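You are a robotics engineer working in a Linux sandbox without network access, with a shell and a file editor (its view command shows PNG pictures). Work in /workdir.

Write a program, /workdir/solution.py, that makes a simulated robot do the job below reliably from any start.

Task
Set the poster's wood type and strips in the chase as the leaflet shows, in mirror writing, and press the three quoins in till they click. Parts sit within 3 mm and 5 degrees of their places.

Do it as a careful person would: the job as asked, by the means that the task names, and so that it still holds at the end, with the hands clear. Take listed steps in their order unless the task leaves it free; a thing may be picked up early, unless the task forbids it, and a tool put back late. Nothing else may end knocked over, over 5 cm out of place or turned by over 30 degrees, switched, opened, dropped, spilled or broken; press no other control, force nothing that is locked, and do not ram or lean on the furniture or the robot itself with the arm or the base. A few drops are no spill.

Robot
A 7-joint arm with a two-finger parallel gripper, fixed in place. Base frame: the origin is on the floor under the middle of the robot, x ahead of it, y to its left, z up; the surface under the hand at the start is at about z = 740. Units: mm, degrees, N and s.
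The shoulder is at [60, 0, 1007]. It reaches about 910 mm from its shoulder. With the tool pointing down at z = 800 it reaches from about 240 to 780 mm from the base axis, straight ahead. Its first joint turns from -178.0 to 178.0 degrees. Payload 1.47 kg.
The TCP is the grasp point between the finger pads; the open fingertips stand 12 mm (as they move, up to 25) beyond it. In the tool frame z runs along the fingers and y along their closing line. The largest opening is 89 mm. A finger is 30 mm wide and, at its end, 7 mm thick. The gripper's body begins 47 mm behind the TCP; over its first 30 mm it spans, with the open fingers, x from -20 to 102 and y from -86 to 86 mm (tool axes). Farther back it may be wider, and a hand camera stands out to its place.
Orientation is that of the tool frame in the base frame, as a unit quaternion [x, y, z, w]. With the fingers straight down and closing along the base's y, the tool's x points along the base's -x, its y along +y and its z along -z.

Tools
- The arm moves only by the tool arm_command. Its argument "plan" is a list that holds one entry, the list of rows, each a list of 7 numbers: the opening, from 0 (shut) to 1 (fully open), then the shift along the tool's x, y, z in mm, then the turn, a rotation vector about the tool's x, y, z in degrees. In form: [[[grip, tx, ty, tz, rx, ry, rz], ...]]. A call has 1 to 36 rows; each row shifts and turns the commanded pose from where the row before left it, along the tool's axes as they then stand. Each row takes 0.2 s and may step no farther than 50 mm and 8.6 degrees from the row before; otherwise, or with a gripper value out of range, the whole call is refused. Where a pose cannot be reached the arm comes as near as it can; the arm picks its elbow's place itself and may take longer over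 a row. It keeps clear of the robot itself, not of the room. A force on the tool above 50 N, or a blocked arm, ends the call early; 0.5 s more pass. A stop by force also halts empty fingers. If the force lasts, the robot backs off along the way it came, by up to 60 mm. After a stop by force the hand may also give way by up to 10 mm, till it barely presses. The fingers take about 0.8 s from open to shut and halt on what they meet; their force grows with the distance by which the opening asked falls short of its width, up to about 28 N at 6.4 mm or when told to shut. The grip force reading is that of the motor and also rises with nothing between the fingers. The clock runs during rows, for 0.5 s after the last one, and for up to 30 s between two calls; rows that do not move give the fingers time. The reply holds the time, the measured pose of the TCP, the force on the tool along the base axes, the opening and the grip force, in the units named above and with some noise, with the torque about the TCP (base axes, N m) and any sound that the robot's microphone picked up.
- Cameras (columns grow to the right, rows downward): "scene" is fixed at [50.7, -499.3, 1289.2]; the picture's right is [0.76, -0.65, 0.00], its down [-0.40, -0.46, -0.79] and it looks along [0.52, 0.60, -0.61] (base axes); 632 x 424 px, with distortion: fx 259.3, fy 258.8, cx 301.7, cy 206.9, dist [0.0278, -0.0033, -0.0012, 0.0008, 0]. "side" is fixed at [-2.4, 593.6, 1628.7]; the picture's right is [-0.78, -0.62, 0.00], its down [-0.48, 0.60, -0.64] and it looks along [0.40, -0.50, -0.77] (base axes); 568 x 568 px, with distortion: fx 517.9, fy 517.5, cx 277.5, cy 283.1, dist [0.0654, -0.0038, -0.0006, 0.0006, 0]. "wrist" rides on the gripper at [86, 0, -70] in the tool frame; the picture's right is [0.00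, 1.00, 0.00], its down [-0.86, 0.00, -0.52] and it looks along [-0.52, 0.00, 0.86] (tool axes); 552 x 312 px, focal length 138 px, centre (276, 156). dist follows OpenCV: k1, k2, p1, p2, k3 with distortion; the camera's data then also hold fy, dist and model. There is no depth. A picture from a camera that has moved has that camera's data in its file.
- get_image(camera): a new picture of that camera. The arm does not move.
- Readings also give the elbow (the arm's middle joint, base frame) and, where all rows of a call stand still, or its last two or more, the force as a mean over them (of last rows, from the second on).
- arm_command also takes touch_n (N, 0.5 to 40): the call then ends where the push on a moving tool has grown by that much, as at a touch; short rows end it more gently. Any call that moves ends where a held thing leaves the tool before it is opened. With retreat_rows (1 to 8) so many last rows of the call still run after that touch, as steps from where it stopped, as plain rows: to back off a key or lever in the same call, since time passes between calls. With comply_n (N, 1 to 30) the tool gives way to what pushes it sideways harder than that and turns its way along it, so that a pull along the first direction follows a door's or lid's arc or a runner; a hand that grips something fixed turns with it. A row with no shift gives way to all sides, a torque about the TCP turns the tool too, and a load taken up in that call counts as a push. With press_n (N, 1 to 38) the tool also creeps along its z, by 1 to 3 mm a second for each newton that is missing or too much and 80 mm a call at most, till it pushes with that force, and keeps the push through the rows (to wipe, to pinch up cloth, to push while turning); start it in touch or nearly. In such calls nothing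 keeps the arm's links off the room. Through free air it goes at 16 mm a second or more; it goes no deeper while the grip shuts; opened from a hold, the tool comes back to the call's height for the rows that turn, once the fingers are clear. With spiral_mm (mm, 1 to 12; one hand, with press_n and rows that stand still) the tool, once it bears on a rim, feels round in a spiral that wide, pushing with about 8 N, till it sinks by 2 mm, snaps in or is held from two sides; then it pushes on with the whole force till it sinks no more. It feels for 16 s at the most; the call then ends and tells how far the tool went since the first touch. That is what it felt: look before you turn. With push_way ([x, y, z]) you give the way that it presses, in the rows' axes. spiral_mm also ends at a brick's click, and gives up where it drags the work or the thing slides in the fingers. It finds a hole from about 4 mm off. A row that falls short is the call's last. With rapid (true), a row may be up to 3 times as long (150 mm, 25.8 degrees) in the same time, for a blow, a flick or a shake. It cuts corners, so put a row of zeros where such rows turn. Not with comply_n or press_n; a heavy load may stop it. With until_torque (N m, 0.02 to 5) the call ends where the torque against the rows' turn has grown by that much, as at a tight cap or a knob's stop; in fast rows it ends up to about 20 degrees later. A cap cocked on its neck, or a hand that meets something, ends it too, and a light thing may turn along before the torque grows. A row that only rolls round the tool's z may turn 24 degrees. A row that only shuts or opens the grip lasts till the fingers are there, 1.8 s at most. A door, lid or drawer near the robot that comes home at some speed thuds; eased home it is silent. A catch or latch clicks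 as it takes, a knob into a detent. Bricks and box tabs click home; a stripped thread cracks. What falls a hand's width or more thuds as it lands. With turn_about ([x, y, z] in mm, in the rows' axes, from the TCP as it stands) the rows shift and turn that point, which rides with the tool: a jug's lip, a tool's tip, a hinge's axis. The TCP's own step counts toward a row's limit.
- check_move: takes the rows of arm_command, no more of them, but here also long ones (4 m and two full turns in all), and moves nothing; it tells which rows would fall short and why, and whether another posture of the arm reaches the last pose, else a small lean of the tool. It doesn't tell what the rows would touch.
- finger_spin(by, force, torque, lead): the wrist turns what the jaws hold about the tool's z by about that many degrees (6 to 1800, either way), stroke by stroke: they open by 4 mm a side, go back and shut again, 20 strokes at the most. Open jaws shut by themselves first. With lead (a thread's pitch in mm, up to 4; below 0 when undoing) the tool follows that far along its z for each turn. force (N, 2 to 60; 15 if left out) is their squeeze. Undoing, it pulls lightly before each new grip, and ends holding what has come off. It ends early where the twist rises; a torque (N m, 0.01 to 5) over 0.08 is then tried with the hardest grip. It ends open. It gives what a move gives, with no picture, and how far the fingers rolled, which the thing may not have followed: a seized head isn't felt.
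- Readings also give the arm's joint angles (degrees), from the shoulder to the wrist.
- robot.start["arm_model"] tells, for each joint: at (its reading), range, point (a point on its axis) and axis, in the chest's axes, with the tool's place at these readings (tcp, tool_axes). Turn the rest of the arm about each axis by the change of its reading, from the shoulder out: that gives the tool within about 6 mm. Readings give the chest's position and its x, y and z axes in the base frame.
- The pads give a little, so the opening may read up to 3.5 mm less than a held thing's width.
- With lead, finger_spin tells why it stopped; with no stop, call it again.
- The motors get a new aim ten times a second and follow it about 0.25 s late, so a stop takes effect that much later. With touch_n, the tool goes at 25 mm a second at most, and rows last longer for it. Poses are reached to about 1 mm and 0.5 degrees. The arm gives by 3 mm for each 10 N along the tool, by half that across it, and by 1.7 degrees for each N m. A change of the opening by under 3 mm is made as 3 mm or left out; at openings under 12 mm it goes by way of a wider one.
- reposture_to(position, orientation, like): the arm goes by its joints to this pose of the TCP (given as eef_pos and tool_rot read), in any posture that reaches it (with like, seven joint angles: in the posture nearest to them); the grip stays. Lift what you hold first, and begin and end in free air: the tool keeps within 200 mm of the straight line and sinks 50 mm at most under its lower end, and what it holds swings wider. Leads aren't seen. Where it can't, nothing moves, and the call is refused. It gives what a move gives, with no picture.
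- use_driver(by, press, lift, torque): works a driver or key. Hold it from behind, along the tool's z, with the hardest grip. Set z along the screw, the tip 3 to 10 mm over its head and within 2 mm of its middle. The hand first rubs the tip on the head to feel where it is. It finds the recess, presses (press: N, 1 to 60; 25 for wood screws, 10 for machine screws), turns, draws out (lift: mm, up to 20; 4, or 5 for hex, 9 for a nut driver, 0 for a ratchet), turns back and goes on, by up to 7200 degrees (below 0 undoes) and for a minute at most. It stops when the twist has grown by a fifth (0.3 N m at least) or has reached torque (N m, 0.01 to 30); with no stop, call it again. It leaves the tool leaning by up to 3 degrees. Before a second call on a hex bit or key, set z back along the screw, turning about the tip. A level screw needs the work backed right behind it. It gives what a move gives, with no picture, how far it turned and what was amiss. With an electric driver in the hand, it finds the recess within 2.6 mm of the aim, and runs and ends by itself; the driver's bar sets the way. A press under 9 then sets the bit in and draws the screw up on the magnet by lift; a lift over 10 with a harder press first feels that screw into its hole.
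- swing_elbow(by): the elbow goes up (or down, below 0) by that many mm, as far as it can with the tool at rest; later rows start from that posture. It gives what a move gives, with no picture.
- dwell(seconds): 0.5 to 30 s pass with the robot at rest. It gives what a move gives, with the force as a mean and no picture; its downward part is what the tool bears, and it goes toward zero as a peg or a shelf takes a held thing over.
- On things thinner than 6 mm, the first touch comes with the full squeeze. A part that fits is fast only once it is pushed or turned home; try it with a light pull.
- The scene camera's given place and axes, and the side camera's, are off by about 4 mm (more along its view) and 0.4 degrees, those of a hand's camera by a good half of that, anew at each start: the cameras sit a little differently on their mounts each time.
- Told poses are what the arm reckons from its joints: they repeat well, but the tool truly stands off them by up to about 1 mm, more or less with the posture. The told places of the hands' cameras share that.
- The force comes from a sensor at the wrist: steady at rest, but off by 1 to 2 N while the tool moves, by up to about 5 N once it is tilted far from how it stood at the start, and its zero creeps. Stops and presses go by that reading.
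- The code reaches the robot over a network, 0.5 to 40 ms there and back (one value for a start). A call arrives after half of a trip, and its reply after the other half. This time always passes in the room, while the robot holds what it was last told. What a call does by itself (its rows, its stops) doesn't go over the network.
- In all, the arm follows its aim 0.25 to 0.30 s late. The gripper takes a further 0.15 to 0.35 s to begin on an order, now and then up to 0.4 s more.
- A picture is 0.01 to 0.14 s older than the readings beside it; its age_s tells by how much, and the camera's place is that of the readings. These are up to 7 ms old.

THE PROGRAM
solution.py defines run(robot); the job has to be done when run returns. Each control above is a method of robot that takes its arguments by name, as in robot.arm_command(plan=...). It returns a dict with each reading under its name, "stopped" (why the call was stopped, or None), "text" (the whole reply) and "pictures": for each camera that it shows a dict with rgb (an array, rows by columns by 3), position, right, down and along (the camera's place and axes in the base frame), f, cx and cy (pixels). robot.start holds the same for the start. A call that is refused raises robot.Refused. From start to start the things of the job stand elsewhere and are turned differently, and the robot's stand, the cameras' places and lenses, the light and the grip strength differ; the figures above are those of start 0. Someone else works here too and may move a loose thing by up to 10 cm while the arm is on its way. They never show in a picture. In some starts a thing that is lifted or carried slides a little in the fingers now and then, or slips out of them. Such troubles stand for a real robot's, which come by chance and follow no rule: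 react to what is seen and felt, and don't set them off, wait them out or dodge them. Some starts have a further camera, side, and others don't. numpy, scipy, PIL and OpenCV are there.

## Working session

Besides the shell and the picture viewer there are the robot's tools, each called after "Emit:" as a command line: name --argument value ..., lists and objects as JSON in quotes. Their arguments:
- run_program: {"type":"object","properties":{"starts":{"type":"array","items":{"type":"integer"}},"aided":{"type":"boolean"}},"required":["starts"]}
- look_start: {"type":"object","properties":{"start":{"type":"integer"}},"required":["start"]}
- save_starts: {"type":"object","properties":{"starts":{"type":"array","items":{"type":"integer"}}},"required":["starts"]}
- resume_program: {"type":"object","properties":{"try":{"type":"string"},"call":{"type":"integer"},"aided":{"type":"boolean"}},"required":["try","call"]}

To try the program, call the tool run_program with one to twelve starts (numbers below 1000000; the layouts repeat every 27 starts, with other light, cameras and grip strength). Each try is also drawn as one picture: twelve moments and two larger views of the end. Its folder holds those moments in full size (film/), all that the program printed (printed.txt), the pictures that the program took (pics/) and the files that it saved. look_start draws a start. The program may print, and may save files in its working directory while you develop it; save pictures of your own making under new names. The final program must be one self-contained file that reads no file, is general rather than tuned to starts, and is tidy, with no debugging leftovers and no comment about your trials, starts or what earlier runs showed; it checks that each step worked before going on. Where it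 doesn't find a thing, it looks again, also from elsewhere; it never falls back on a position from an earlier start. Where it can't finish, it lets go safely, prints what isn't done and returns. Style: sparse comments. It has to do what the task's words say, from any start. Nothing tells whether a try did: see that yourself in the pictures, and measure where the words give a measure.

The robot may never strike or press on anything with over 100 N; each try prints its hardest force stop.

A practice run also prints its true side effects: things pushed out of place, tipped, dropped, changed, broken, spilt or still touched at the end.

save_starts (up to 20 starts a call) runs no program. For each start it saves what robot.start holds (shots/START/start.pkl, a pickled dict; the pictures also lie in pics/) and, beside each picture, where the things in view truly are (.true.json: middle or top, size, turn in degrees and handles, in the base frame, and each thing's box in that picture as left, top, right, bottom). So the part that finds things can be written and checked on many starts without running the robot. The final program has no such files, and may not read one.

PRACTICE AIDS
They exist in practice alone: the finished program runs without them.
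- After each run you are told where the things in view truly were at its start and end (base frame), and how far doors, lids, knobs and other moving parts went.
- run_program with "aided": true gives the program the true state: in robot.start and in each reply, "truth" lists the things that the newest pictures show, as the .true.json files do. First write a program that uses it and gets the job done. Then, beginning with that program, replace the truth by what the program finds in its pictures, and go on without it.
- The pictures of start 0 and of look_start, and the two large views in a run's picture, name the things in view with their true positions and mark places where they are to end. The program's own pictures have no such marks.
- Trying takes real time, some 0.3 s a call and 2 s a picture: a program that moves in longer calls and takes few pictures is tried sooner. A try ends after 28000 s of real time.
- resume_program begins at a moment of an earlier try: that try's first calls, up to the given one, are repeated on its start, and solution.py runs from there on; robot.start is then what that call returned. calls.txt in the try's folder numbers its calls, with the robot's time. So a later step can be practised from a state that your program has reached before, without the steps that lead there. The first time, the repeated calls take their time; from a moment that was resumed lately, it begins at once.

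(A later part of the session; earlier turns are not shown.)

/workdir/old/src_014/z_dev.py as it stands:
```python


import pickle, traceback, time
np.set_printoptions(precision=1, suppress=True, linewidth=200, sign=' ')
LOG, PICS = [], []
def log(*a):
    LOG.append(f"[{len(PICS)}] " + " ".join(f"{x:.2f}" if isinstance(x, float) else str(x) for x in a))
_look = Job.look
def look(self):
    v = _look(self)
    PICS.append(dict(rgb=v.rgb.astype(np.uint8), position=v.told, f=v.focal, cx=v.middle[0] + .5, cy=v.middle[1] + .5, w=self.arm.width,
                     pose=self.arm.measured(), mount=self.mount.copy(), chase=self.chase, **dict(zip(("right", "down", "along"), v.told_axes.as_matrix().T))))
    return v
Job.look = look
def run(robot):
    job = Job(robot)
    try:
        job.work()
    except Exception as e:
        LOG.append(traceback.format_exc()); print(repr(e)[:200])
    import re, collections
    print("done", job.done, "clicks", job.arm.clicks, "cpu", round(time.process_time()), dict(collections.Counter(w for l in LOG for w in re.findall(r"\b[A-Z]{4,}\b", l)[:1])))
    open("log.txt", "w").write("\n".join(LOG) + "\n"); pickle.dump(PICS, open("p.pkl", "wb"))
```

```bash
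cd /workdir && ls && cat build.sh && wc -l src/* && cat src/g_job.py
```

```text
R.pkl
build.sh
cal.pkl
cal0.npy
cases.pkl
collect.py
ev.sh
explib.py
geo.py
good1.py
leaf.py
leaflets.pkl
lib.py
m1.py
m2.py
m3.py
meas.py
mont.py
mont2.py
old
ov.py
pics
runs
sh_.py
shots
solution.py
src
start0
sub.py
t1.py
t10.py
t11.py
t12.py
t13.py
t14.py
t15.py
t16.py
t17.py
t18.py
t19.py
t2.py
t20.py
t21.py
t22.py
t23.py
t24.py
t25.py
t26.py
t27.py
t28.py
t29.py
t3.py
t30.py
t31.py
t32.py
t33.py
t34.py
t35.py
t4.py
t5.py
t6.py
t7.py
t8.py
t9.py
up.py
v
cat src/[a-h]_*.py src/z_dev.py > solution.py
  134 src/a_arm.py
  165 src/b_view.py
  161 src/c_parts.py
   94 src/d_chase.py
   73 src/e_plan.py
  291 src/f_bench.py
  405 src/g_job.py
   59 src/z_dev.py
 1382 total


class Job(Bench):
    """Sets the forme."""

    def grips(self, part, turns, lean=(0, 0), alone=False, margin=8):
        """Grips that leave the part's neighbours alone, the most comfortable first."""
        others = [] if alone else [other for other in self.obstacles(part) if other.gap_to(part.body(8)).min() < 60]
        for shift, spare in STANCES[part.bumps:]:
            for turn in sorted(turns, key=lambda t: abs(wrap(part.place[3] + t - azimuth(part.place)))):
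                grip = Grip(part.kind, turn, shift * part.kind.size[0], lean, spare)
                if self.is_free(grip.pose(part.place), grip.opening, margin) and grip.has_room(part.place, others):
                    yield grip

    def direct_grip(self, part, slot):
        """A grip with which the part can go straight to its slot, and the slot's half turn for it."""
        for grip in self.grips(part, (0, 180)):
            poses = {flip: grip.pose(compose(self.chase, slot.place + [0, 0, 0, flip]))
                     for flip in range(0, 360, part.kind.period)}
            flips = [flip for flip, pose in poses.items() if self.is_free(pose, grip.opening)]
            if flips:
                return grip, min(flips, key=lambda flip: abs(poses[flip][3] - azimuth(poses[flip])))
        return None, 0

    def any_grip(self, part, alone=False):
        """A grip that may lean, and as a last resort stand askew or close by the leaflet."""
        turns = np.arange(0, 360, 180 if part.kind.size[0] > 60 else 90)
        skews = (0, 15, -15, 30, -30) if part.kind.is_type else (0,)
        for margin, skew, lean in product((8, -3), skews, LEANS):
            if any(in_reach(Grip(part.kind, turn, shift * part.kind.size[0], lean).pose(part.place))
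                   for turn in turns + skew for shift in (-0.2, 0.2)):
                for grip in self.grips(part, turns + skew, lean, alone, margin):
                    return grip
        return None

    def resting_places(self, part, grip):
        """Flat, empty spots among the parts from which the part can go straight to its slot."""
        cell = 3.0
        slot = next(slot for slot in self.slots[self.done:] if slot.kind is part.kind)
        points = grid([*self.chase[:2], self.table + 4, 0], 480, 480, cell)
        rough = []
        for view in self.views:
            colours, valid = view.ortho(points)
            light = cv2.blur(np.log(colours + 20), (2, 2))
            rough.append(np.where(valid, cv2.morphologyEx(light, cv2.MORPH_GRADIENT, np.ones((3, 3))).max(2), 9))
        spots = points[::4, ::4].reshape(-1, 3)
        allowed = self.area.find_simplex(spots[:, :2]) >= 0
        allowed &= np.linalg.norm(spots[:, :2] - SHOULDER[:2], axis=1) < 690
        size, options = part.kind.size[:2] + 30, []
        for yaw in range(0, 180, 15):
            footprint = np.uint8(paint(turned([rectangle(*size)], yaw), size.max() * 0.7, size.max() * 0.7, cell) > 0.5)
            scores = np.min([cv2.dilate(np.float32(r), footprint) for r in rough], 0)[::4, ::4].ravel()
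            options += [(score, *spot, yaw + flip) for score, spot in zip(scores[allowed], spots[allowed])
                        for flip in (0, 180) if score < 0.4]
        others = self.obstacles(part)
        for score, *place in sorted(options):
            there = Part(part.kind, place)
            if (not self.in_chase(there.place) and self.is_free(grip.pose(there.place))
                    and all(other.gap_to(there.body()).min() > 20 for other in others)
                    and self.direct_grip(there, slot)[0]):
                log("  rest", there.place, round(score, 2))
                others.append(there)
                yield there.place

    def pick(self, part, grip):
        arm, pose = self.arm, grip.pose(part.place)
        arm.opening = grip.opening
        above = raised(pose, pose[2] + max(self.table + 32 - grip.lowest(pose), 12))
        self.travel(above)
        if arm.move(pose, step=4, touch_n=4) or arm.pose[2] < pose[2] + 2:
            arm.set_opening(0, 1)
            log("  grip", grip.turn, grip.shift, grip.lean, grip.spare, "w", arm.width, arm.measured() - pose)
            if grip.holds(arm.width):
                grip.shift += (arm.measured() - pose)[:2] @ unit(pose[3])
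                corners = attitude(pose).inv().apply(part.corners() - pose[:3])
                self.held = SimpleNamespace(part=part, grip=grip, corners=corners)
                self.move(raised(arm.pose, pose[2] + 36), step=12)
                return
            log("  MISSED")
            arm.set_opening(max(arm.width + 4, grip.opening))
        else:
            log("  TOUCHED", grip.turn, grip.shift, grip.lean, grip.spare, arm.pose - pose)
            part.bumps += 1
        arm.move(above)
        raise Lost(part)

    def let_go(self, spare):
        self.held = None
        self.arm.set_opening(self.arm.width + spare, 1)
        self.arm.move(raised(self.arm.pose, self.arm.pose[2] + 22), step=12)

    def empty_hand(self):
        """Set down on the spot whatever is still between the fingers, and lift the hand clear."""
        arm = self.arm
        if self.held and arm.width > 3:
            arm.move(raised(arm.pose, self.table + finger_length(arm.width) + 6), step=3, touch_n=3)
            self.let_go(8)
        self.held = None
        arm.move(raised(arm.pose, max(arm.pose[2], self.table + TRAVEL)), step=12)

    def put_down(self, places):
        """Set the held part down at the first of the places where nothing is in the way."""
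        part, grip = self.held.part, self.held.grip
        for place in places:
            pose = grip.pose(place)
            pose[5] /= 2
            self.travel(raised(pose, pose[2] + 28))
            if self.move(raised(pose, pose[2] + 6), step=4, touch_n=3):
                self.move(raised(pose, pose[2] - 8), step=1.2, touch_n=2.5)
            log("  down", self.arm.pose - pose)
            if self.arm.pose[2] < pose[2] + 5:
                break
        part.place, part.bumps = place.copy(), 0
        self.let_go(10)

    def relocate(self, part, grip):
        """Move a part to where it is easy to take; with no such spot, look at the table again."""
        places = self.resting_places(part, grip)
        first = next(places, None)
        if first is None:
            return self.survey()
        self.pick(part, grip)
        self.put_down(chain([first], islice(places, 2)))

    def hook_pose(self, part):
        """A pose with the fingertips on the floor behind a part's long side, or None."""
        heading = azimuth(part.place) + wrap(part.place[3] + 90 - azimuth(part.place), 180)
        for pitch in (35, 45, 55):
            behind = part.kind.size[1] / 2 + (part.kind.top - 3) * np.tan(np.radians(pitch)) + 5
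            pose = make_pose(part.place[:3] + [*(behind * unit(heading)), 3], heading, pitch)
            pose[:3] -= attitude(pose).apply([-15, 0, finger_length(40)])
            if self.is_free(pose, 40):
                return pose
        return None

    def draw_nearer(self, part):
        """Pull in a strip that lies crosswise and too far out to be gripped."""
        arm, pose = self.arm, self.hook_pose(part)
        way, begin = np.r_[-unit(pose[3]), 0, 0, 0, 0], part.place.copy()
        for pull in range(20, 121, 10):
            part.place = begin + pull * way[:4]
            if self.any_grip(part, alone=True):
                break
        arm.opening = 40
        self.travel(raised(pose, pose[2] + 30))
        if arm.move(pose, step=3, touch_n=3) or arm.pose[2] < pose[2] + 5:
            arm.move(raised(arm.pose, max(arm.pose[2], pose[2]) + 1) + (pull + 20) * way, step=4, touch_n=4)
        log("  DRAWN", pull, arm.pose - pose)
        part.place = begin + max((arm.pose - pose) @ way - 5, 0) * way[:4]
        arm.move(arm.pose - 4 * way, raised(arm.pose - 4 * way, pose[2] + 30), step=10)

    def make_way(self, part):
        """Deal with a part that cannot go straight to its slot."""
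        grip = self.any_grip(part)
        if grip:
            return self.relocate(part, grip)
        part.bumps = 0
        if not self.any_grip(part, alone=True) and self.hook_pose(part) is not None:
            return self.draw_nearer(part)
        gaps = {other: other.gap_to(part.body()).min() for other in self.loose if other is not part}
        for other in sorted(gaps, key=gaps.get):
            if gaps[other] < 26 and self.any_grip(other):
                log("  NEIGHBOUR", other.kind.name, gaps[other])
                self.inspect(other, self.any_grip(other).pose(other.place))
                grip = self.any_grip(other)
                if grip:
                    return self.relocate(other, grip)
        raise Lost(part)

    def feel_towards(self, direction, distance, force):
        """Creep on till something resists, then ease off till the part bears no side load."""
        arm, way = self.arm, np.r_[unit(self.chase[3] + direction), 0, 0, 0, 0]
        f0, p0 = arm.force, arm.measured()  # dev
        if self.move(arm.pose + distance * way, step=0.5, touch_n=force):
            log("  NOFEEL")
            return
        touch = arm.measured()
        f1 = arm.force  # dev
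        for _ in range(4):
            self.move(arm.pose - 0.6 * way)
            if (touch - arm.measured()) @ way > 0.4:
                break
        log("  feel", np.array([(touch - p0) @ way - distance + 10, (f1 - f0) @ way[:3], (arm.force - f0) @ way[:3], (touch - arm.measured()) @ way]), _ + 1)

    def slide_home(self, slot, pose_at):
        """Lower the part clear of its neighbours, then slide it against them with the fingers above their tops."""
        arm, high = self.arm, CHASE_DEPTH + slot.beside + 1.2 + self.held.grip.depth - slot.kind.size[2]
        low = min(high, 9)
        for short, aside in ((6, 12 if high > low else 6), (15, 12)):
            self.move(pose_at(short, aside, 26), step=5)
            if self.move(pose_at(short, aside, low), step=3, touch_n=3):
                break
            log("  BUMP", arm.pose[2] - pose_at(short, aside, low)[2])
            self.move(raised(arm.pose, pose_at(0, 0, 28)[2]), step=5)
        else:
            return False
        self.feel_towards(slot.along, short + 10, 2.0)
        if aside > 6:
            lifted = arm.pose + [0, 0, high - low, 0, 0, 0]
            self.move(lifted, lifted + [*(6 * unit(self.chase[3] + slot.across)), 0, 0, 0, 0], step=3)
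        self.feel_towards(slot.across, 6 + 10, 3.0 if high > low else 2.0)
        return True

    def seat_quoin(self, slot, pose_at):
        """Lower a quoin between wall and forme, and between its lugs."""
        arm, goal, clicks = self.arm, pose_at(0, 0, 0), self.arm.clicks
        sideways, lengthways = [0, 1.3, -1.3, 2.5, -2.5], [0, 1.7, -1.7, 3.4, -3.4, 5.1, -5.1]
        while sideways and lengthways:
            self.move(pose_at(lengthways[0], sideways[0], 20), step=5)
            self.move(pose_at(lengthways[0], sideways[0], -1), step=1.5, touch_n=5)
            height = arm.pose[2] - goal[2]
            log("  quoin", lengthways[0], sideways[0], height, arm.force)
            if height < 3.2:
                slot.clicked = arm.clicks > clicks
                return True
            log("  RETRY")
            (sideways if height > 9 else lengthways).pop(0)
            self.move(raised(arm.pose, goal[2] + 20), step=5)
        return False

    def insert(self, part, grip, slot, flip):
        """Carry a part to its slot. False if it had to be put down elsewhere."""
        def pose_at(short, aside, height):
            offset = -short * unit(slot.along) - aside * unit(slot.across)
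            return grip.pose(compose(self.chase, slot.place + [*offset, height, flip]))

        self.pick(part, grip)
        clearance = 0 if slot.is_quoin else 6
        self.look_at_chase(lambda: pose_at(clearance, clearance, 30))
        log_hand(self)
        if (self.seat_quoin if slot.is_quoin else self.slide_home)(slot, pose_at):
            part.place = compose(self.chase, slot.place + [0, 0, 0, flip])
            self.let_go(7)
            return True
        self.put_down(chain(islice(self.resting_places(part, grip), 2), [part.place]))
        return False

    def offset_of(self, view, slot, guess):
        """How far a part lies from its slot (right, towards the head, turn); None if it is not there."""
        place = compose(self.chase, slot.place + [*guess[:2], 0, guess[2]])
        if slot.kind.is_type:
            near = scan(view, slot.kind, place[:2], 16, place[2])
            if not near:
                return None
            place = max(near, key=lambda part: part.score).place
        place, _, share = fit([view], slot.outlines, place, (9, 5, 3, 2) if slot.is_strip else (3, 2, 2))
        offset = slot.offset(self.chase, place)
        log("  set", slot.kind.name, offset, round(share, 2))
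        return offset if share > 0.45 and abs(offset[2]) < 25 else None

    def check_slot(self, slot, guess):
        """The offset of the part in a slot, from a second view if the first does not show it."""
        for heights, shift in (((80, 95), 0), ((110, 125), 25)):
            spot = slot.place[:2] - shift * unit(slot.across)
            view = self.look_at_chase(lambda: self.handiest(
                [self.over_chase(*spot, height, slot.place[3] + turn) for height in heights for turn in (0, 180)]))
            offset = self.offset_of(view, slot, guess)
            if offset is not None:
                return offset
            log("  UNSEEN")
        return None

    def nudge(self, slot, offset, direction):
        """Push a part towards the head or the left with the shut fingertips."""
        arm, way = self.arm, unit(direction)
        part = Part(slot.kind, slot.place + [*offset[:2], 0, offset[2]])
        rear = ((part.corners() - part.place[:3])[:, :2] @ -way).max()
        room = np.array([-LEFT, HEAD]) - 9 - 8 * np.abs(way[::-1])
        spot = np.clip(part.place[:2] - (rear + 10.5) * way, -room, room)
        height = slot.kind.size[2] - CHASE_DEPTH - 6 + finger_length(0)
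        pose = self.handiest([self.over_chase(*spot, height, direction + turn) for turn in (90, -90)])
        arm.opening = 0
        self.travel(raised(pose, pose[2] + 18))
        log("  NUDGE", direction)
        if arm.move(pose, step=3, touch_n=3):
            self.feel_towards(direction, 3 - offset[:2] @ way + 10, 3.0)
        arm.move(raised(arm.pose, pose[2] + 20), step=8)

    def settle(self, part, slot):
        """Check a part in its slot, and push it up to its neighbours if it stands off."""
        offset = slot.offset(self.chase, part.place)
        for nudges_left in (3, 2, 1, 0):
            offset = self.check_slot(slot, offset)
            if offset is None:
                return False
            part.place = compose(self.chase, slot.place + [*offset[:2], 0, offset[2]])
            if slot.is_quoin:
                return np.abs(offset).max() < 4
            # The parts that follow close small gaps, except along the side strips.
            gaps = {90: -offset[1], 180: offset[0]}
            gaps[slot.across] += abs(np.radians(offset[2])) * slot.kind.size[0] / 2 - 3.2
            gaps[slot.along] -= 2.3 if slot.along == 90 else 4.0
            direction = max(gaps, key=gaps.get)
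            if gaps[direction] < (0 if nudges_left else 2):
                return True
            if nudges_left:
                self.nudge(slot, offset, direction)
                offset *= [1, 0.2, 0.3] if direction == 90 else [0.2, 1, 0.3]
        return False

    def choose(self, slot):
        """The loose part to take for a slot: one that lies in the chase, else the easiest."""
        for thorough in (False, True, False, None):
            choices = [part for part in self.loose if part.kind is slot.kind]
            if choices:
                return min(choices, key=lambda part: (
                    not self.in_chase(part.place), self.direct_grip(part, slot)[0] is None, -part.score))
            if thorough is not None:
                self.survey(thorough)
            if thorough:
                self.mirages.clear()
        raise Trouble(f"the {slot.kind.name} was not found")

    def bring(self, part, slot):
        """One step towards having the part in its slot; True once it is there."""
        grip = self.direct_grip(part, slot)[0] or self.any_grip(part, alone=True)
        pose = self.hook_pose(part) if grip is None else grip.pose(part.place)
        log(slot.kind.name, part.place)
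        self.inspect(part, pose)
        if part.kind is not slot.kind:
            return False
        grip, flip = self.direct_grip(part, slot)
        if grip:
            return self.insert(part, grip, slot, flip) and self.settle(part, slot)
        on_floor = part.place[2] < self.chase[2] - CHASE_DEPTH + 1
        if on_floor and np.abs(slot.offset(self.chase, part.place)).max() < 25 and self.settle(part, slot):
            return True
        self.make_way(part)
        return False

    def fill(self, slot):
        losses = 0
        for _ in range(12):
            part = self.choose(slot)
            try:
                if self.bring(part, slot):
                    self.loose = [other for other in self.loose if other is not part]
                    return
            except Lost as lost:
                log("  LOST", lost.part.kind.name)
                self.empty_hand()
                self.search(lost.part)
                losses += 1
                if losses % 4 == 0:
                    self.survey(thorough=True)
        raise Trouble(f"the {slot.kind.name} could not be set")

    def press(self, slot):
        """Push on a quoin with the shut fingertips till it clicks, giving way to side loads."""
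        arm, clicks = self.arm, self.arm.clicks
        top = compose(self.chase, slot.place + [0, 0, slot.kind.top + finger_length(0), 0])
        pose = self.handiest([make_pose(top[:3], top[3] + turn) for turn in (0, 180)])
        arm.opening = 0
        self.travel(raised(pose, pose[2] + 10))
        unloaded = arm.force
        arm.move(raised(pose, pose[2] - 3), step=1.5, touch_n=3)
        touch = arm.pose[2] - pose[2]  # dev
        while arm.clicks == clicks and arm.force[2] - unloaded[2] < 40 and arm.pose[2] > pose[2] - 22:
            arm.move(arm.pose + [*(0.25 * (arm.force - unloaded)[:2]), -1.5, 0, 0, 0], step=1)
        log("  press", touch, arm.clicks > clicks, arm.force - unloaded, arm.pose - pose)
        arm.move(raised(pose, pose[2] + 4), raised(pose, pose[2] + 15), step=6)
        slot.clicked = arm.clicks > clicks

    def lock_up(self):
        for slot in [slot for slot in self.slots if slot.is_quoin] * 3:
            if not slot.clicked:
                self.check_slot(slot, np.zeros(3))
                self.press(slot)

    def faults(self):
        """What a last look shows to be amiss with the type and the quoins."""
        view = self.confirm_chase(self.chase)
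        if view is None:
            return ["the chase could not be checked"]
        offsets = {slot: self.offset_of(view, slot, np.zeros(3)) for slot in self.slots if slot.kind.is_type}
        return [f"the {slot.kind.name} is not seen in its place" for slot, offset in offsets.items()
                if offset is None or np.abs(offset - [1.3, -0.7, 0]).max() > 5]

    def work(self):
        self.calibrate()
        self.survey()
        if len(self.loose) < len(self.slots):
            self.survey(thorough=True)
        frame = to_world(self.chase, np.c_[rectangle(*CHASE_SIZE), np.zeros(4)])
        self.area = Delaunay([part.place[:2] for part in self.loose] + list(frame[:, :2]))
        for slot in self.slots:
            self.fill(slot)
            self.done += 1
        self.lock_up()
        return self.faults()

    def undone(self):
        left = [f"not set: {slot.kind.name}" for slot in self.slots[self.done:]]
        return left + [f"not clicked in: {slot.kind.name}" for slot in self.slots if slot.is_quoin and not slot.clicked]


def run(robot):
    job = Job(robot)
    try:
        faults = job.work()
    except Exception as trouble:
        log("FAIL", traceback.format_exc())
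        faults = [f"stopped: {trouble}"]
        job.empty_hand()
    print("; ".join(faults + job.undone()) or "The forme is set and the three quoins have clicked.")
```

```bash
cd /workdir && cat src/a_arm.py src/d_chase.py src/e_plan.py
```

```text
from itertools import chain, islice, product
from types import SimpleNamespace

import cv2
import numpy as np
from scipy.ndimage import gaussian_filter, map_coordinates
from scipy.optimize import least_squares
from scipy.spatial import Delaunay
from scipy.spatial.transform import Rotation

SHOULDER = np.array([60.0, 0.0, 1007.0])
CAMERA = np.array([85.7, 0.0, -70.3])
WRIST = 269.0
OPEN = 88.8


def unit(angle):
    return np.array([np.cos(np.radians(angle)), np.sin(np.radians(angle))])


def wrap(angle, period=360):
    return (angle + period / 2) % period - period / 2


def bearing(vector):
    return np.degrees(np.arctan2(vector[1], vector[0]))


def azimuth(point):
    return bearing(np.asarray(point[:2]) - SHOULDER[:2])


def attitude(pose):
    """Tool rotation of a pose (x, y, z, heading of the camera side, pitch, roll)."""
    return Rotation.from_euler("ZYX", [pose[3], -pose[4], 180 + pose[5]], degrees=True)


def make_pose(point, heading, pitch=0.0, roll=0.0):
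    middle = azimuth(point)
    return np.array([*point, middle + wrap(heading - middle), pitch, roll], float)


def raised(pose, z):
    return np.array([pose[0], pose[1], z, *pose[3:]])


def tool_points(pose, points):
    return pose[:3] + attitude(pose).apply(points)


def finger_length(opening):
    """How far the fingertips stand beyond the TCP."""
    return np.interp(opening, [0, 8, 18, 27, 36, 44, 53, 71, 89],
                     [24.6, 25.3, 25.6, 25.4, 24.8, 24.0, 22.5, 18.9, 12.5])


class Arm:
    def __init__(self, robot):
        self.robot = robot
        self.reading = robot.start
        self.opening = self.width
        self.pose = self.measured()
        self.clicks = 0

    @property
    def width(self):
        return self.reading["gripper_width"]

    @property
    def force(self):
        return np.array(self.reading["wrist_force"])

    def measured(self):
        point = self.reading["eef_pos"]
        heading, pitch, roll = Rotation.from_quat(self.reading["tool_rot"]).as_euler("ZYX", degrees=True)
        near = azimuth(point) - self.reading["joint angles"][6]
        return np.array([*point, near + wrap(heading - near), -pitch, wrap(roll - 180)])

    def rows(self, poses):
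        rows, last = [], self.pose
        for pose in poses:
            back = attitude(last).inv()
            turn = (back * attitude(pose)).as_rotvec(degrees=True)
            rows.append([min(self.opening / OPEN, 1.0), *back.apply(pose[:3] - last[:3]), *turn])
            last = pose
        return np.array(rows).tolist()

    def move(self, *goals, step=45.0, **options):
        """Go through the goals in straight lines; False if something stopped the arm."""
        poses, last = [], self.pose
        for goal in goals:
            change = goal - last
            count = max(np.linalg.norm(change[:3]) / step, np.linalg.norm(change[3:]) / 7.5, 1)
            poses += [last + change * t for t in np.linspace(0, 1, int(np.ceil(count)) + 1)[1:]]
            last = goal
        for part in np.array_split(poses, -(-len(poses) // 36)):
            self.reading = self.robot.arm_command(plan=[self.rows(part)], **options)
            self.clicks += any(word in str(self.reading.get("heard")) for word in ("snap", "click"))
            log_reading(self)
            if not self.keep_track(np.vstack([self.pose, part])):
                return False
        return True

    def keep_track(self, path):
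        """Rows count from the commanded pose, which stays where a call ended early."""
        actual, load = self.measured(), np.linalg.norm(self.force)
        lag = actual - path[-1]
        if not self.reading["stopped"] and np.linalg.norm(lag) < 8 + load / 2:
            self.pose = path[-1] + (0.15 * lag if load < 2 and np.ptp(path, axis=0).max() > 60 else 0)
            return True
        fine = np.vstack([np.linspace(a, b, 40) for a, b in zip(path, path[1:])])
        nearest = fine[np.linalg.norm(fine - actual, axis=1).argmin()]
        self.pose = nearest if np.linalg.norm(nearest - actual) < 3 else actual
        log("SHORT", lag, self.reading["text"][:600]) if not self.reading["stopped"] else None
        return False

    @property
    def twist(self):
        """How far the upper arm has wandered from its plain posture."""
        return abs(self.reading["joint angles"][2])

    def untwist(self):
        here, angle = self.reading, azimuth(self.pose)
        try:
            self.reading = self.robot.reposture_to(position=list(here["eef_pos"]), orientation=list(here["tool_rot"]),
                                                   like=[angle, 0, 0, 110, 0, 70, angle - self.pose[3]])
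        except self.robot.Refused:
            self.reading = self.robot.swing_elbow(by=250)
        log("  POSTURE", here["joint angles"], self.reading["joint angles"], self.measured() - self.pose)
        self.pose = self.measured()

    def set_opening(self, opening, rows=2):
        self.opening = opening
        self.move(*[self.pose] * rows)


# The chase's own frame: x to the right, y towards the head, z from the top of its walls.
CHASE_SIZE, CHASE_HEIGHT, CHASE_DEPTH = (245.0, 185.0), 21.0, 16.0
LEFT, HEAD = -108.8, 78.9
MARKS = [rectangle(4.2, 58.5, 115.9, 10.2), rectangle(44.2, 4.2, -55.9, -86.2), rectangle(44.2, 4.2, 36.4, -86.2)]
CHASE_EDGES = [Outline(mark, 0, GREEN) for mark in MARKS] + [Outline(rectangle(*CHASE_SIZE), 0, DARK, None, 5, 8)]


def walls(chase):
    return [Part(SimpleNamespace(size=np.array([length, 14.0]), top=CHASE_HEIGHT),
                 compose(chase, [side * x, side * y, -CHASE_HEIGHT, yaw]))
            for length, x, y, yaw in ((245, 0, 85.7, 0), (185, 115.6, 0, 90)) for side in (-1, 1)]


def turned(polygons, angle):
    return [polygon @ np.array([unit(angle), unit(angle + 90)]) for polygon in polygons]


def spot_chase(view, table):
    """Best match of a dark frame with its green marks: score and place."""
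    cell = 3.0
    points = grid([*view.position[:2], table + CHASE_HEIGHT, 0], 480, 480, cell)
    colours, valid = view.ortho(points)
    light = np.log(colours + 12)
    dark, green = light @ np.float32(DARK), np.clip(light @ np.float32(GREEN), 0, 0.3)
    green -= cv2.blur(green, (7, 7))
    best = (0.0, None)
    for yaw in range(0, 360, 4):
        inner, outer, around = (paint(turned([rectangle(245 + more, 185 + more)], yaw), 168, 168, cell)
                                for more in (-27, 0, 24))
        frame, marks = outer - inner, paint(turned(MARKS, yaw), 168, 168, cell)
        contrast = cv2.filter2D(dark, -1, frame / frame.sum() - (around - outer) / (around - outer).sum())
        score = np.maximum(contrast, 0) * cv2.filter2D(green * valid, -1, marks / marks.sum())
        at = np.unravel_index(score.argmax(), score.shape)
        if score[at] > best[0]:
            best = (score[at], np.array([*points[at], yaw]))
    return best


LEAFLET_WIDTH, LEAFLET_HEIGHT, LEAFLET_LEAN = 416.0, 262.0, 0.58


def spot_leaflet(view, chase):
    """The middle of the leaflet's lower edge, with x pointing behind it: score and place."""
    cell, best = 3.0, (0.0, None)
    edge = np.r_[[-1.0] * 16, [1.0] * round(LEAFLET_WIDTH / cell), [-1.0] * 16][:, None] * cell / LEAFLET_WIDTH
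    for yaw in azimuth(chase) + np.arange(-45, 45, 1.0):
        points = grid([*(chase[:2] + 220 * unit(yaw)), chase[2] - CHASE_HEIGHT, yaw], 135, 420, cell)
        colours, valid = view.ortho(points)
        white = np.log(colours.min(2) + 12)
        rise = np.clip(white[:, 2:] - white[:, :-2], 0, 0.8) * valid[:, 2:] * valid[:, :-2]
        score = cv2.filter2D(rise, -1, edge, borderType=cv2.BORDER_CONSTANT)
        at = np.unravel_index(score.argmax(), score.shape)
        if score[at] > best[0]:
            best = (score[at], np.array([*points[:, 1:-1][at], yaw]))
    return best


class Slot:
    """Where a part belongs, packed towards the head and the left. Its neighbours stand `beside` above the walls."""

    def __init__(self, name, x, y, yaw=0.0, beside=7.0):
        self.kind, self.beside = KINDS[name], beside
        self.place = np.array([x, y, -CHASE_DEPTH, yaw])
        self.is_quoin = "quoin" in name
        self.along, self.across = (90, 180) if yaw else (180, 90)
        self.is_strip = not (self.kind.is_type or self.is_quoin)
        self.clicked = False
        self.outlines = self.kind.outlines
        if self.is_strip:
            body = Outline(rectangle(*self.kind.size[:2]), self.kind.size[2], WARM, None, 3.0, 1.5)
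            self.outlines = [body.facing(unit(-yaw), unit(-90 - yaw))]

    def offset(self, chase, place):
        turn = wrap(place[3] - chase[3] - self.place[3], self.kind.period)
        return np.r_[to_local(chase, place[:3])[:2] - self.place[:2], turn]


def forme():
    """The slots in the order of the leaflet."""
    left, middle = LEFT + 17, LEFT + 17 + 81
    slots = [Slot("dark strip", LEFT + 8.5, HEAD - 68.5, 90, beside=0), Slot("long strip", middle, HEAD - 8.5, beside=0)]
    y = HEAD - 17
    for line in (["hare", *"NEPO"], ["reglet"], "OIDUTS", ["rule"], ["long strip"]):
        x, depth = left, KINDS[line[0]].size[1]
        for name in line:
            length = KINDS[name].size[0]
            slots.append(Slot(name, x + length / 2, y - depth / 2))
            x += length
        y -= depth
    slots.append(Slot("dark strip", left + 162 + 8.5, HEAD - 68.5, 90))
    return slots + [Slot("short quoin", -55.9, -68.9, beside=0), Slot("short quoin", 36.4, -68.9, beside=0),
                    Slot("long quoin", 98.6, 10.2, 90, beside=0)]


FRAME = np.array([[x, y, 1] for x in np.linspace(-1, 1, 5) for y in np.linspace(-1, 1, 7) if 1 in (abs(x), abs(y))])
WRIST_POINTS = np.array([[*(52 * unit(angle)), z] for z in range(-320, -100, 24) for angle in range(0, 360, 30)])
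# A finger's section: distance from its pad, and from its tip.
FINGER = [(0, 0), (7, 0), (0, 9), (7, 9), (14.5, 9), (0, 22), (7, 22), (14.5, 22)]
LEANS = sorted(((pitch, roll) for pitch in range(-15, 51, 5) for roll in range(-12, 13, 4)),
               key=lambda lean: abs(lean[0]) + 3 * abs(lean[1]))
# Where to grip, as a share of the part's length, and how much wider than the part to open.
STANCES = [(0, 10), (0, 5), (0.2, 10), (-0.2, 10), (0.2, 5), (-0.2, 5)]
TRAVEL = 80.0


def hand_points(opening):
    """Points on the fingers, their knuckles, the gripper's body, the camera and the wrist, in the tool frame."""
    half, knuckle = opening / 2, 76 + opening / 9
    sections = [(0, 15, half + 8, finger_length(opening)), (0, 18, half + 18, 0), (0, 20, half + 32, -24),
                (0, 20, knuckle, -47), (0, 20, knuckle, -72), (0, 38, 58, -80), (-10, 52, 55, -103), (-10, 52, 55, -145),
                (86, 18, 18, -50), (86, 18, 18, -70), (80, 24, 18, -92), (60, 20, 12, -115)]
    return np.vstack([WRIST_POINTS] + [FRAME * size + [x, 0, 0] for x, *size in sections])


def in_reach(pose):
    if abs(pose[3] - azimuth(pose)) > 167:
        return False
    fingers = attitude(pose).apply([0, 0, 1])
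    wrist = pose[:3] - WRIST * fingers - SHOULDER
    along = wrist @ fingers
    across = np.linalg.norm(wrist - along * fingers)
    return np.hypot(across - 76, along) < 641 and across > 200


def leaflet_gap(leaflet, points):
    x, y, z = np.moveaxis(to_local(leaflet, points), -1, 0)
    front = (z * LEAFLET_LEAN - x) / np.hypot(1, LEAFLET_LEAN)
    return np.max([front, np.abs(y) - LEAFLET_WIDTH / 2, z - LEAFLET_HEIGHT, x - 200], 0).min()


def camera_pose(point, heading, pitch):
    """The pose that brings the wrist camera to a point."""
    return make_pose(point - attitude([0, 0, 0, heading, pitch, 0]).apply(CAMERA), heading, pitch)


class Grip:
    """How the fingers stand on a part: turn from its x, shift along the pads, lean, and spare opening."""

    def __init__(self, kind, turn, shift=0.0, lean=(0, 0), spare=10.0):
        self.kind, self.turn, self.shift, self.lean, self.spare = kind, turn, shift, lean, spare
        self.width = kind.size[0 if abs(wrap(turn, 180)) > 45 else 1]
        self.span = np.abs(unit(turn + 90)) @ kind.size[:2]
        self.depth = 4.8 if lean == (0, 0) and turn % 180 == 0 else 6.5
        self.opening = self.span + spare
        self.fingers = np.array([[x, side * (self.opening / 2 + y), finger_length(self.opening) - z]
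                                 for x in np.linspace(-15, 15, 7) for y, z in FINGER for side in (-1, 1)])

    def pose(self, place):
        heading = place[3] + self.turn
        pose = make_pose([*(place[:2] + self.shift * unit(heading)), place[2] + self.kind.size[2] - self.depth],
                         heading, *self.lean)
        pose[:3] -= attitude(pose).apply([0, 0, finger_length(self.width)])
        pose[2] += max(place[2] + 1.5 - self.lowest(pose), 0)
        return pose

    def lowest(self, pose):
        return tool_points(pose, self.fingers)[:, 2].min()

    def has_room(self, place, others):
        points = tool_points(self.pose(place), self.fingers)
        return not any(np.any((other.gap_to(points) < 1.5) & (points[:, 2] < other.place[2] + other.kind.top + 1.5))
                       for other in others)

    def holds(self, opening):
        return self.width - 4 < opening < self.span + (2.5 if self.lean[1] == 0 else 7)
```

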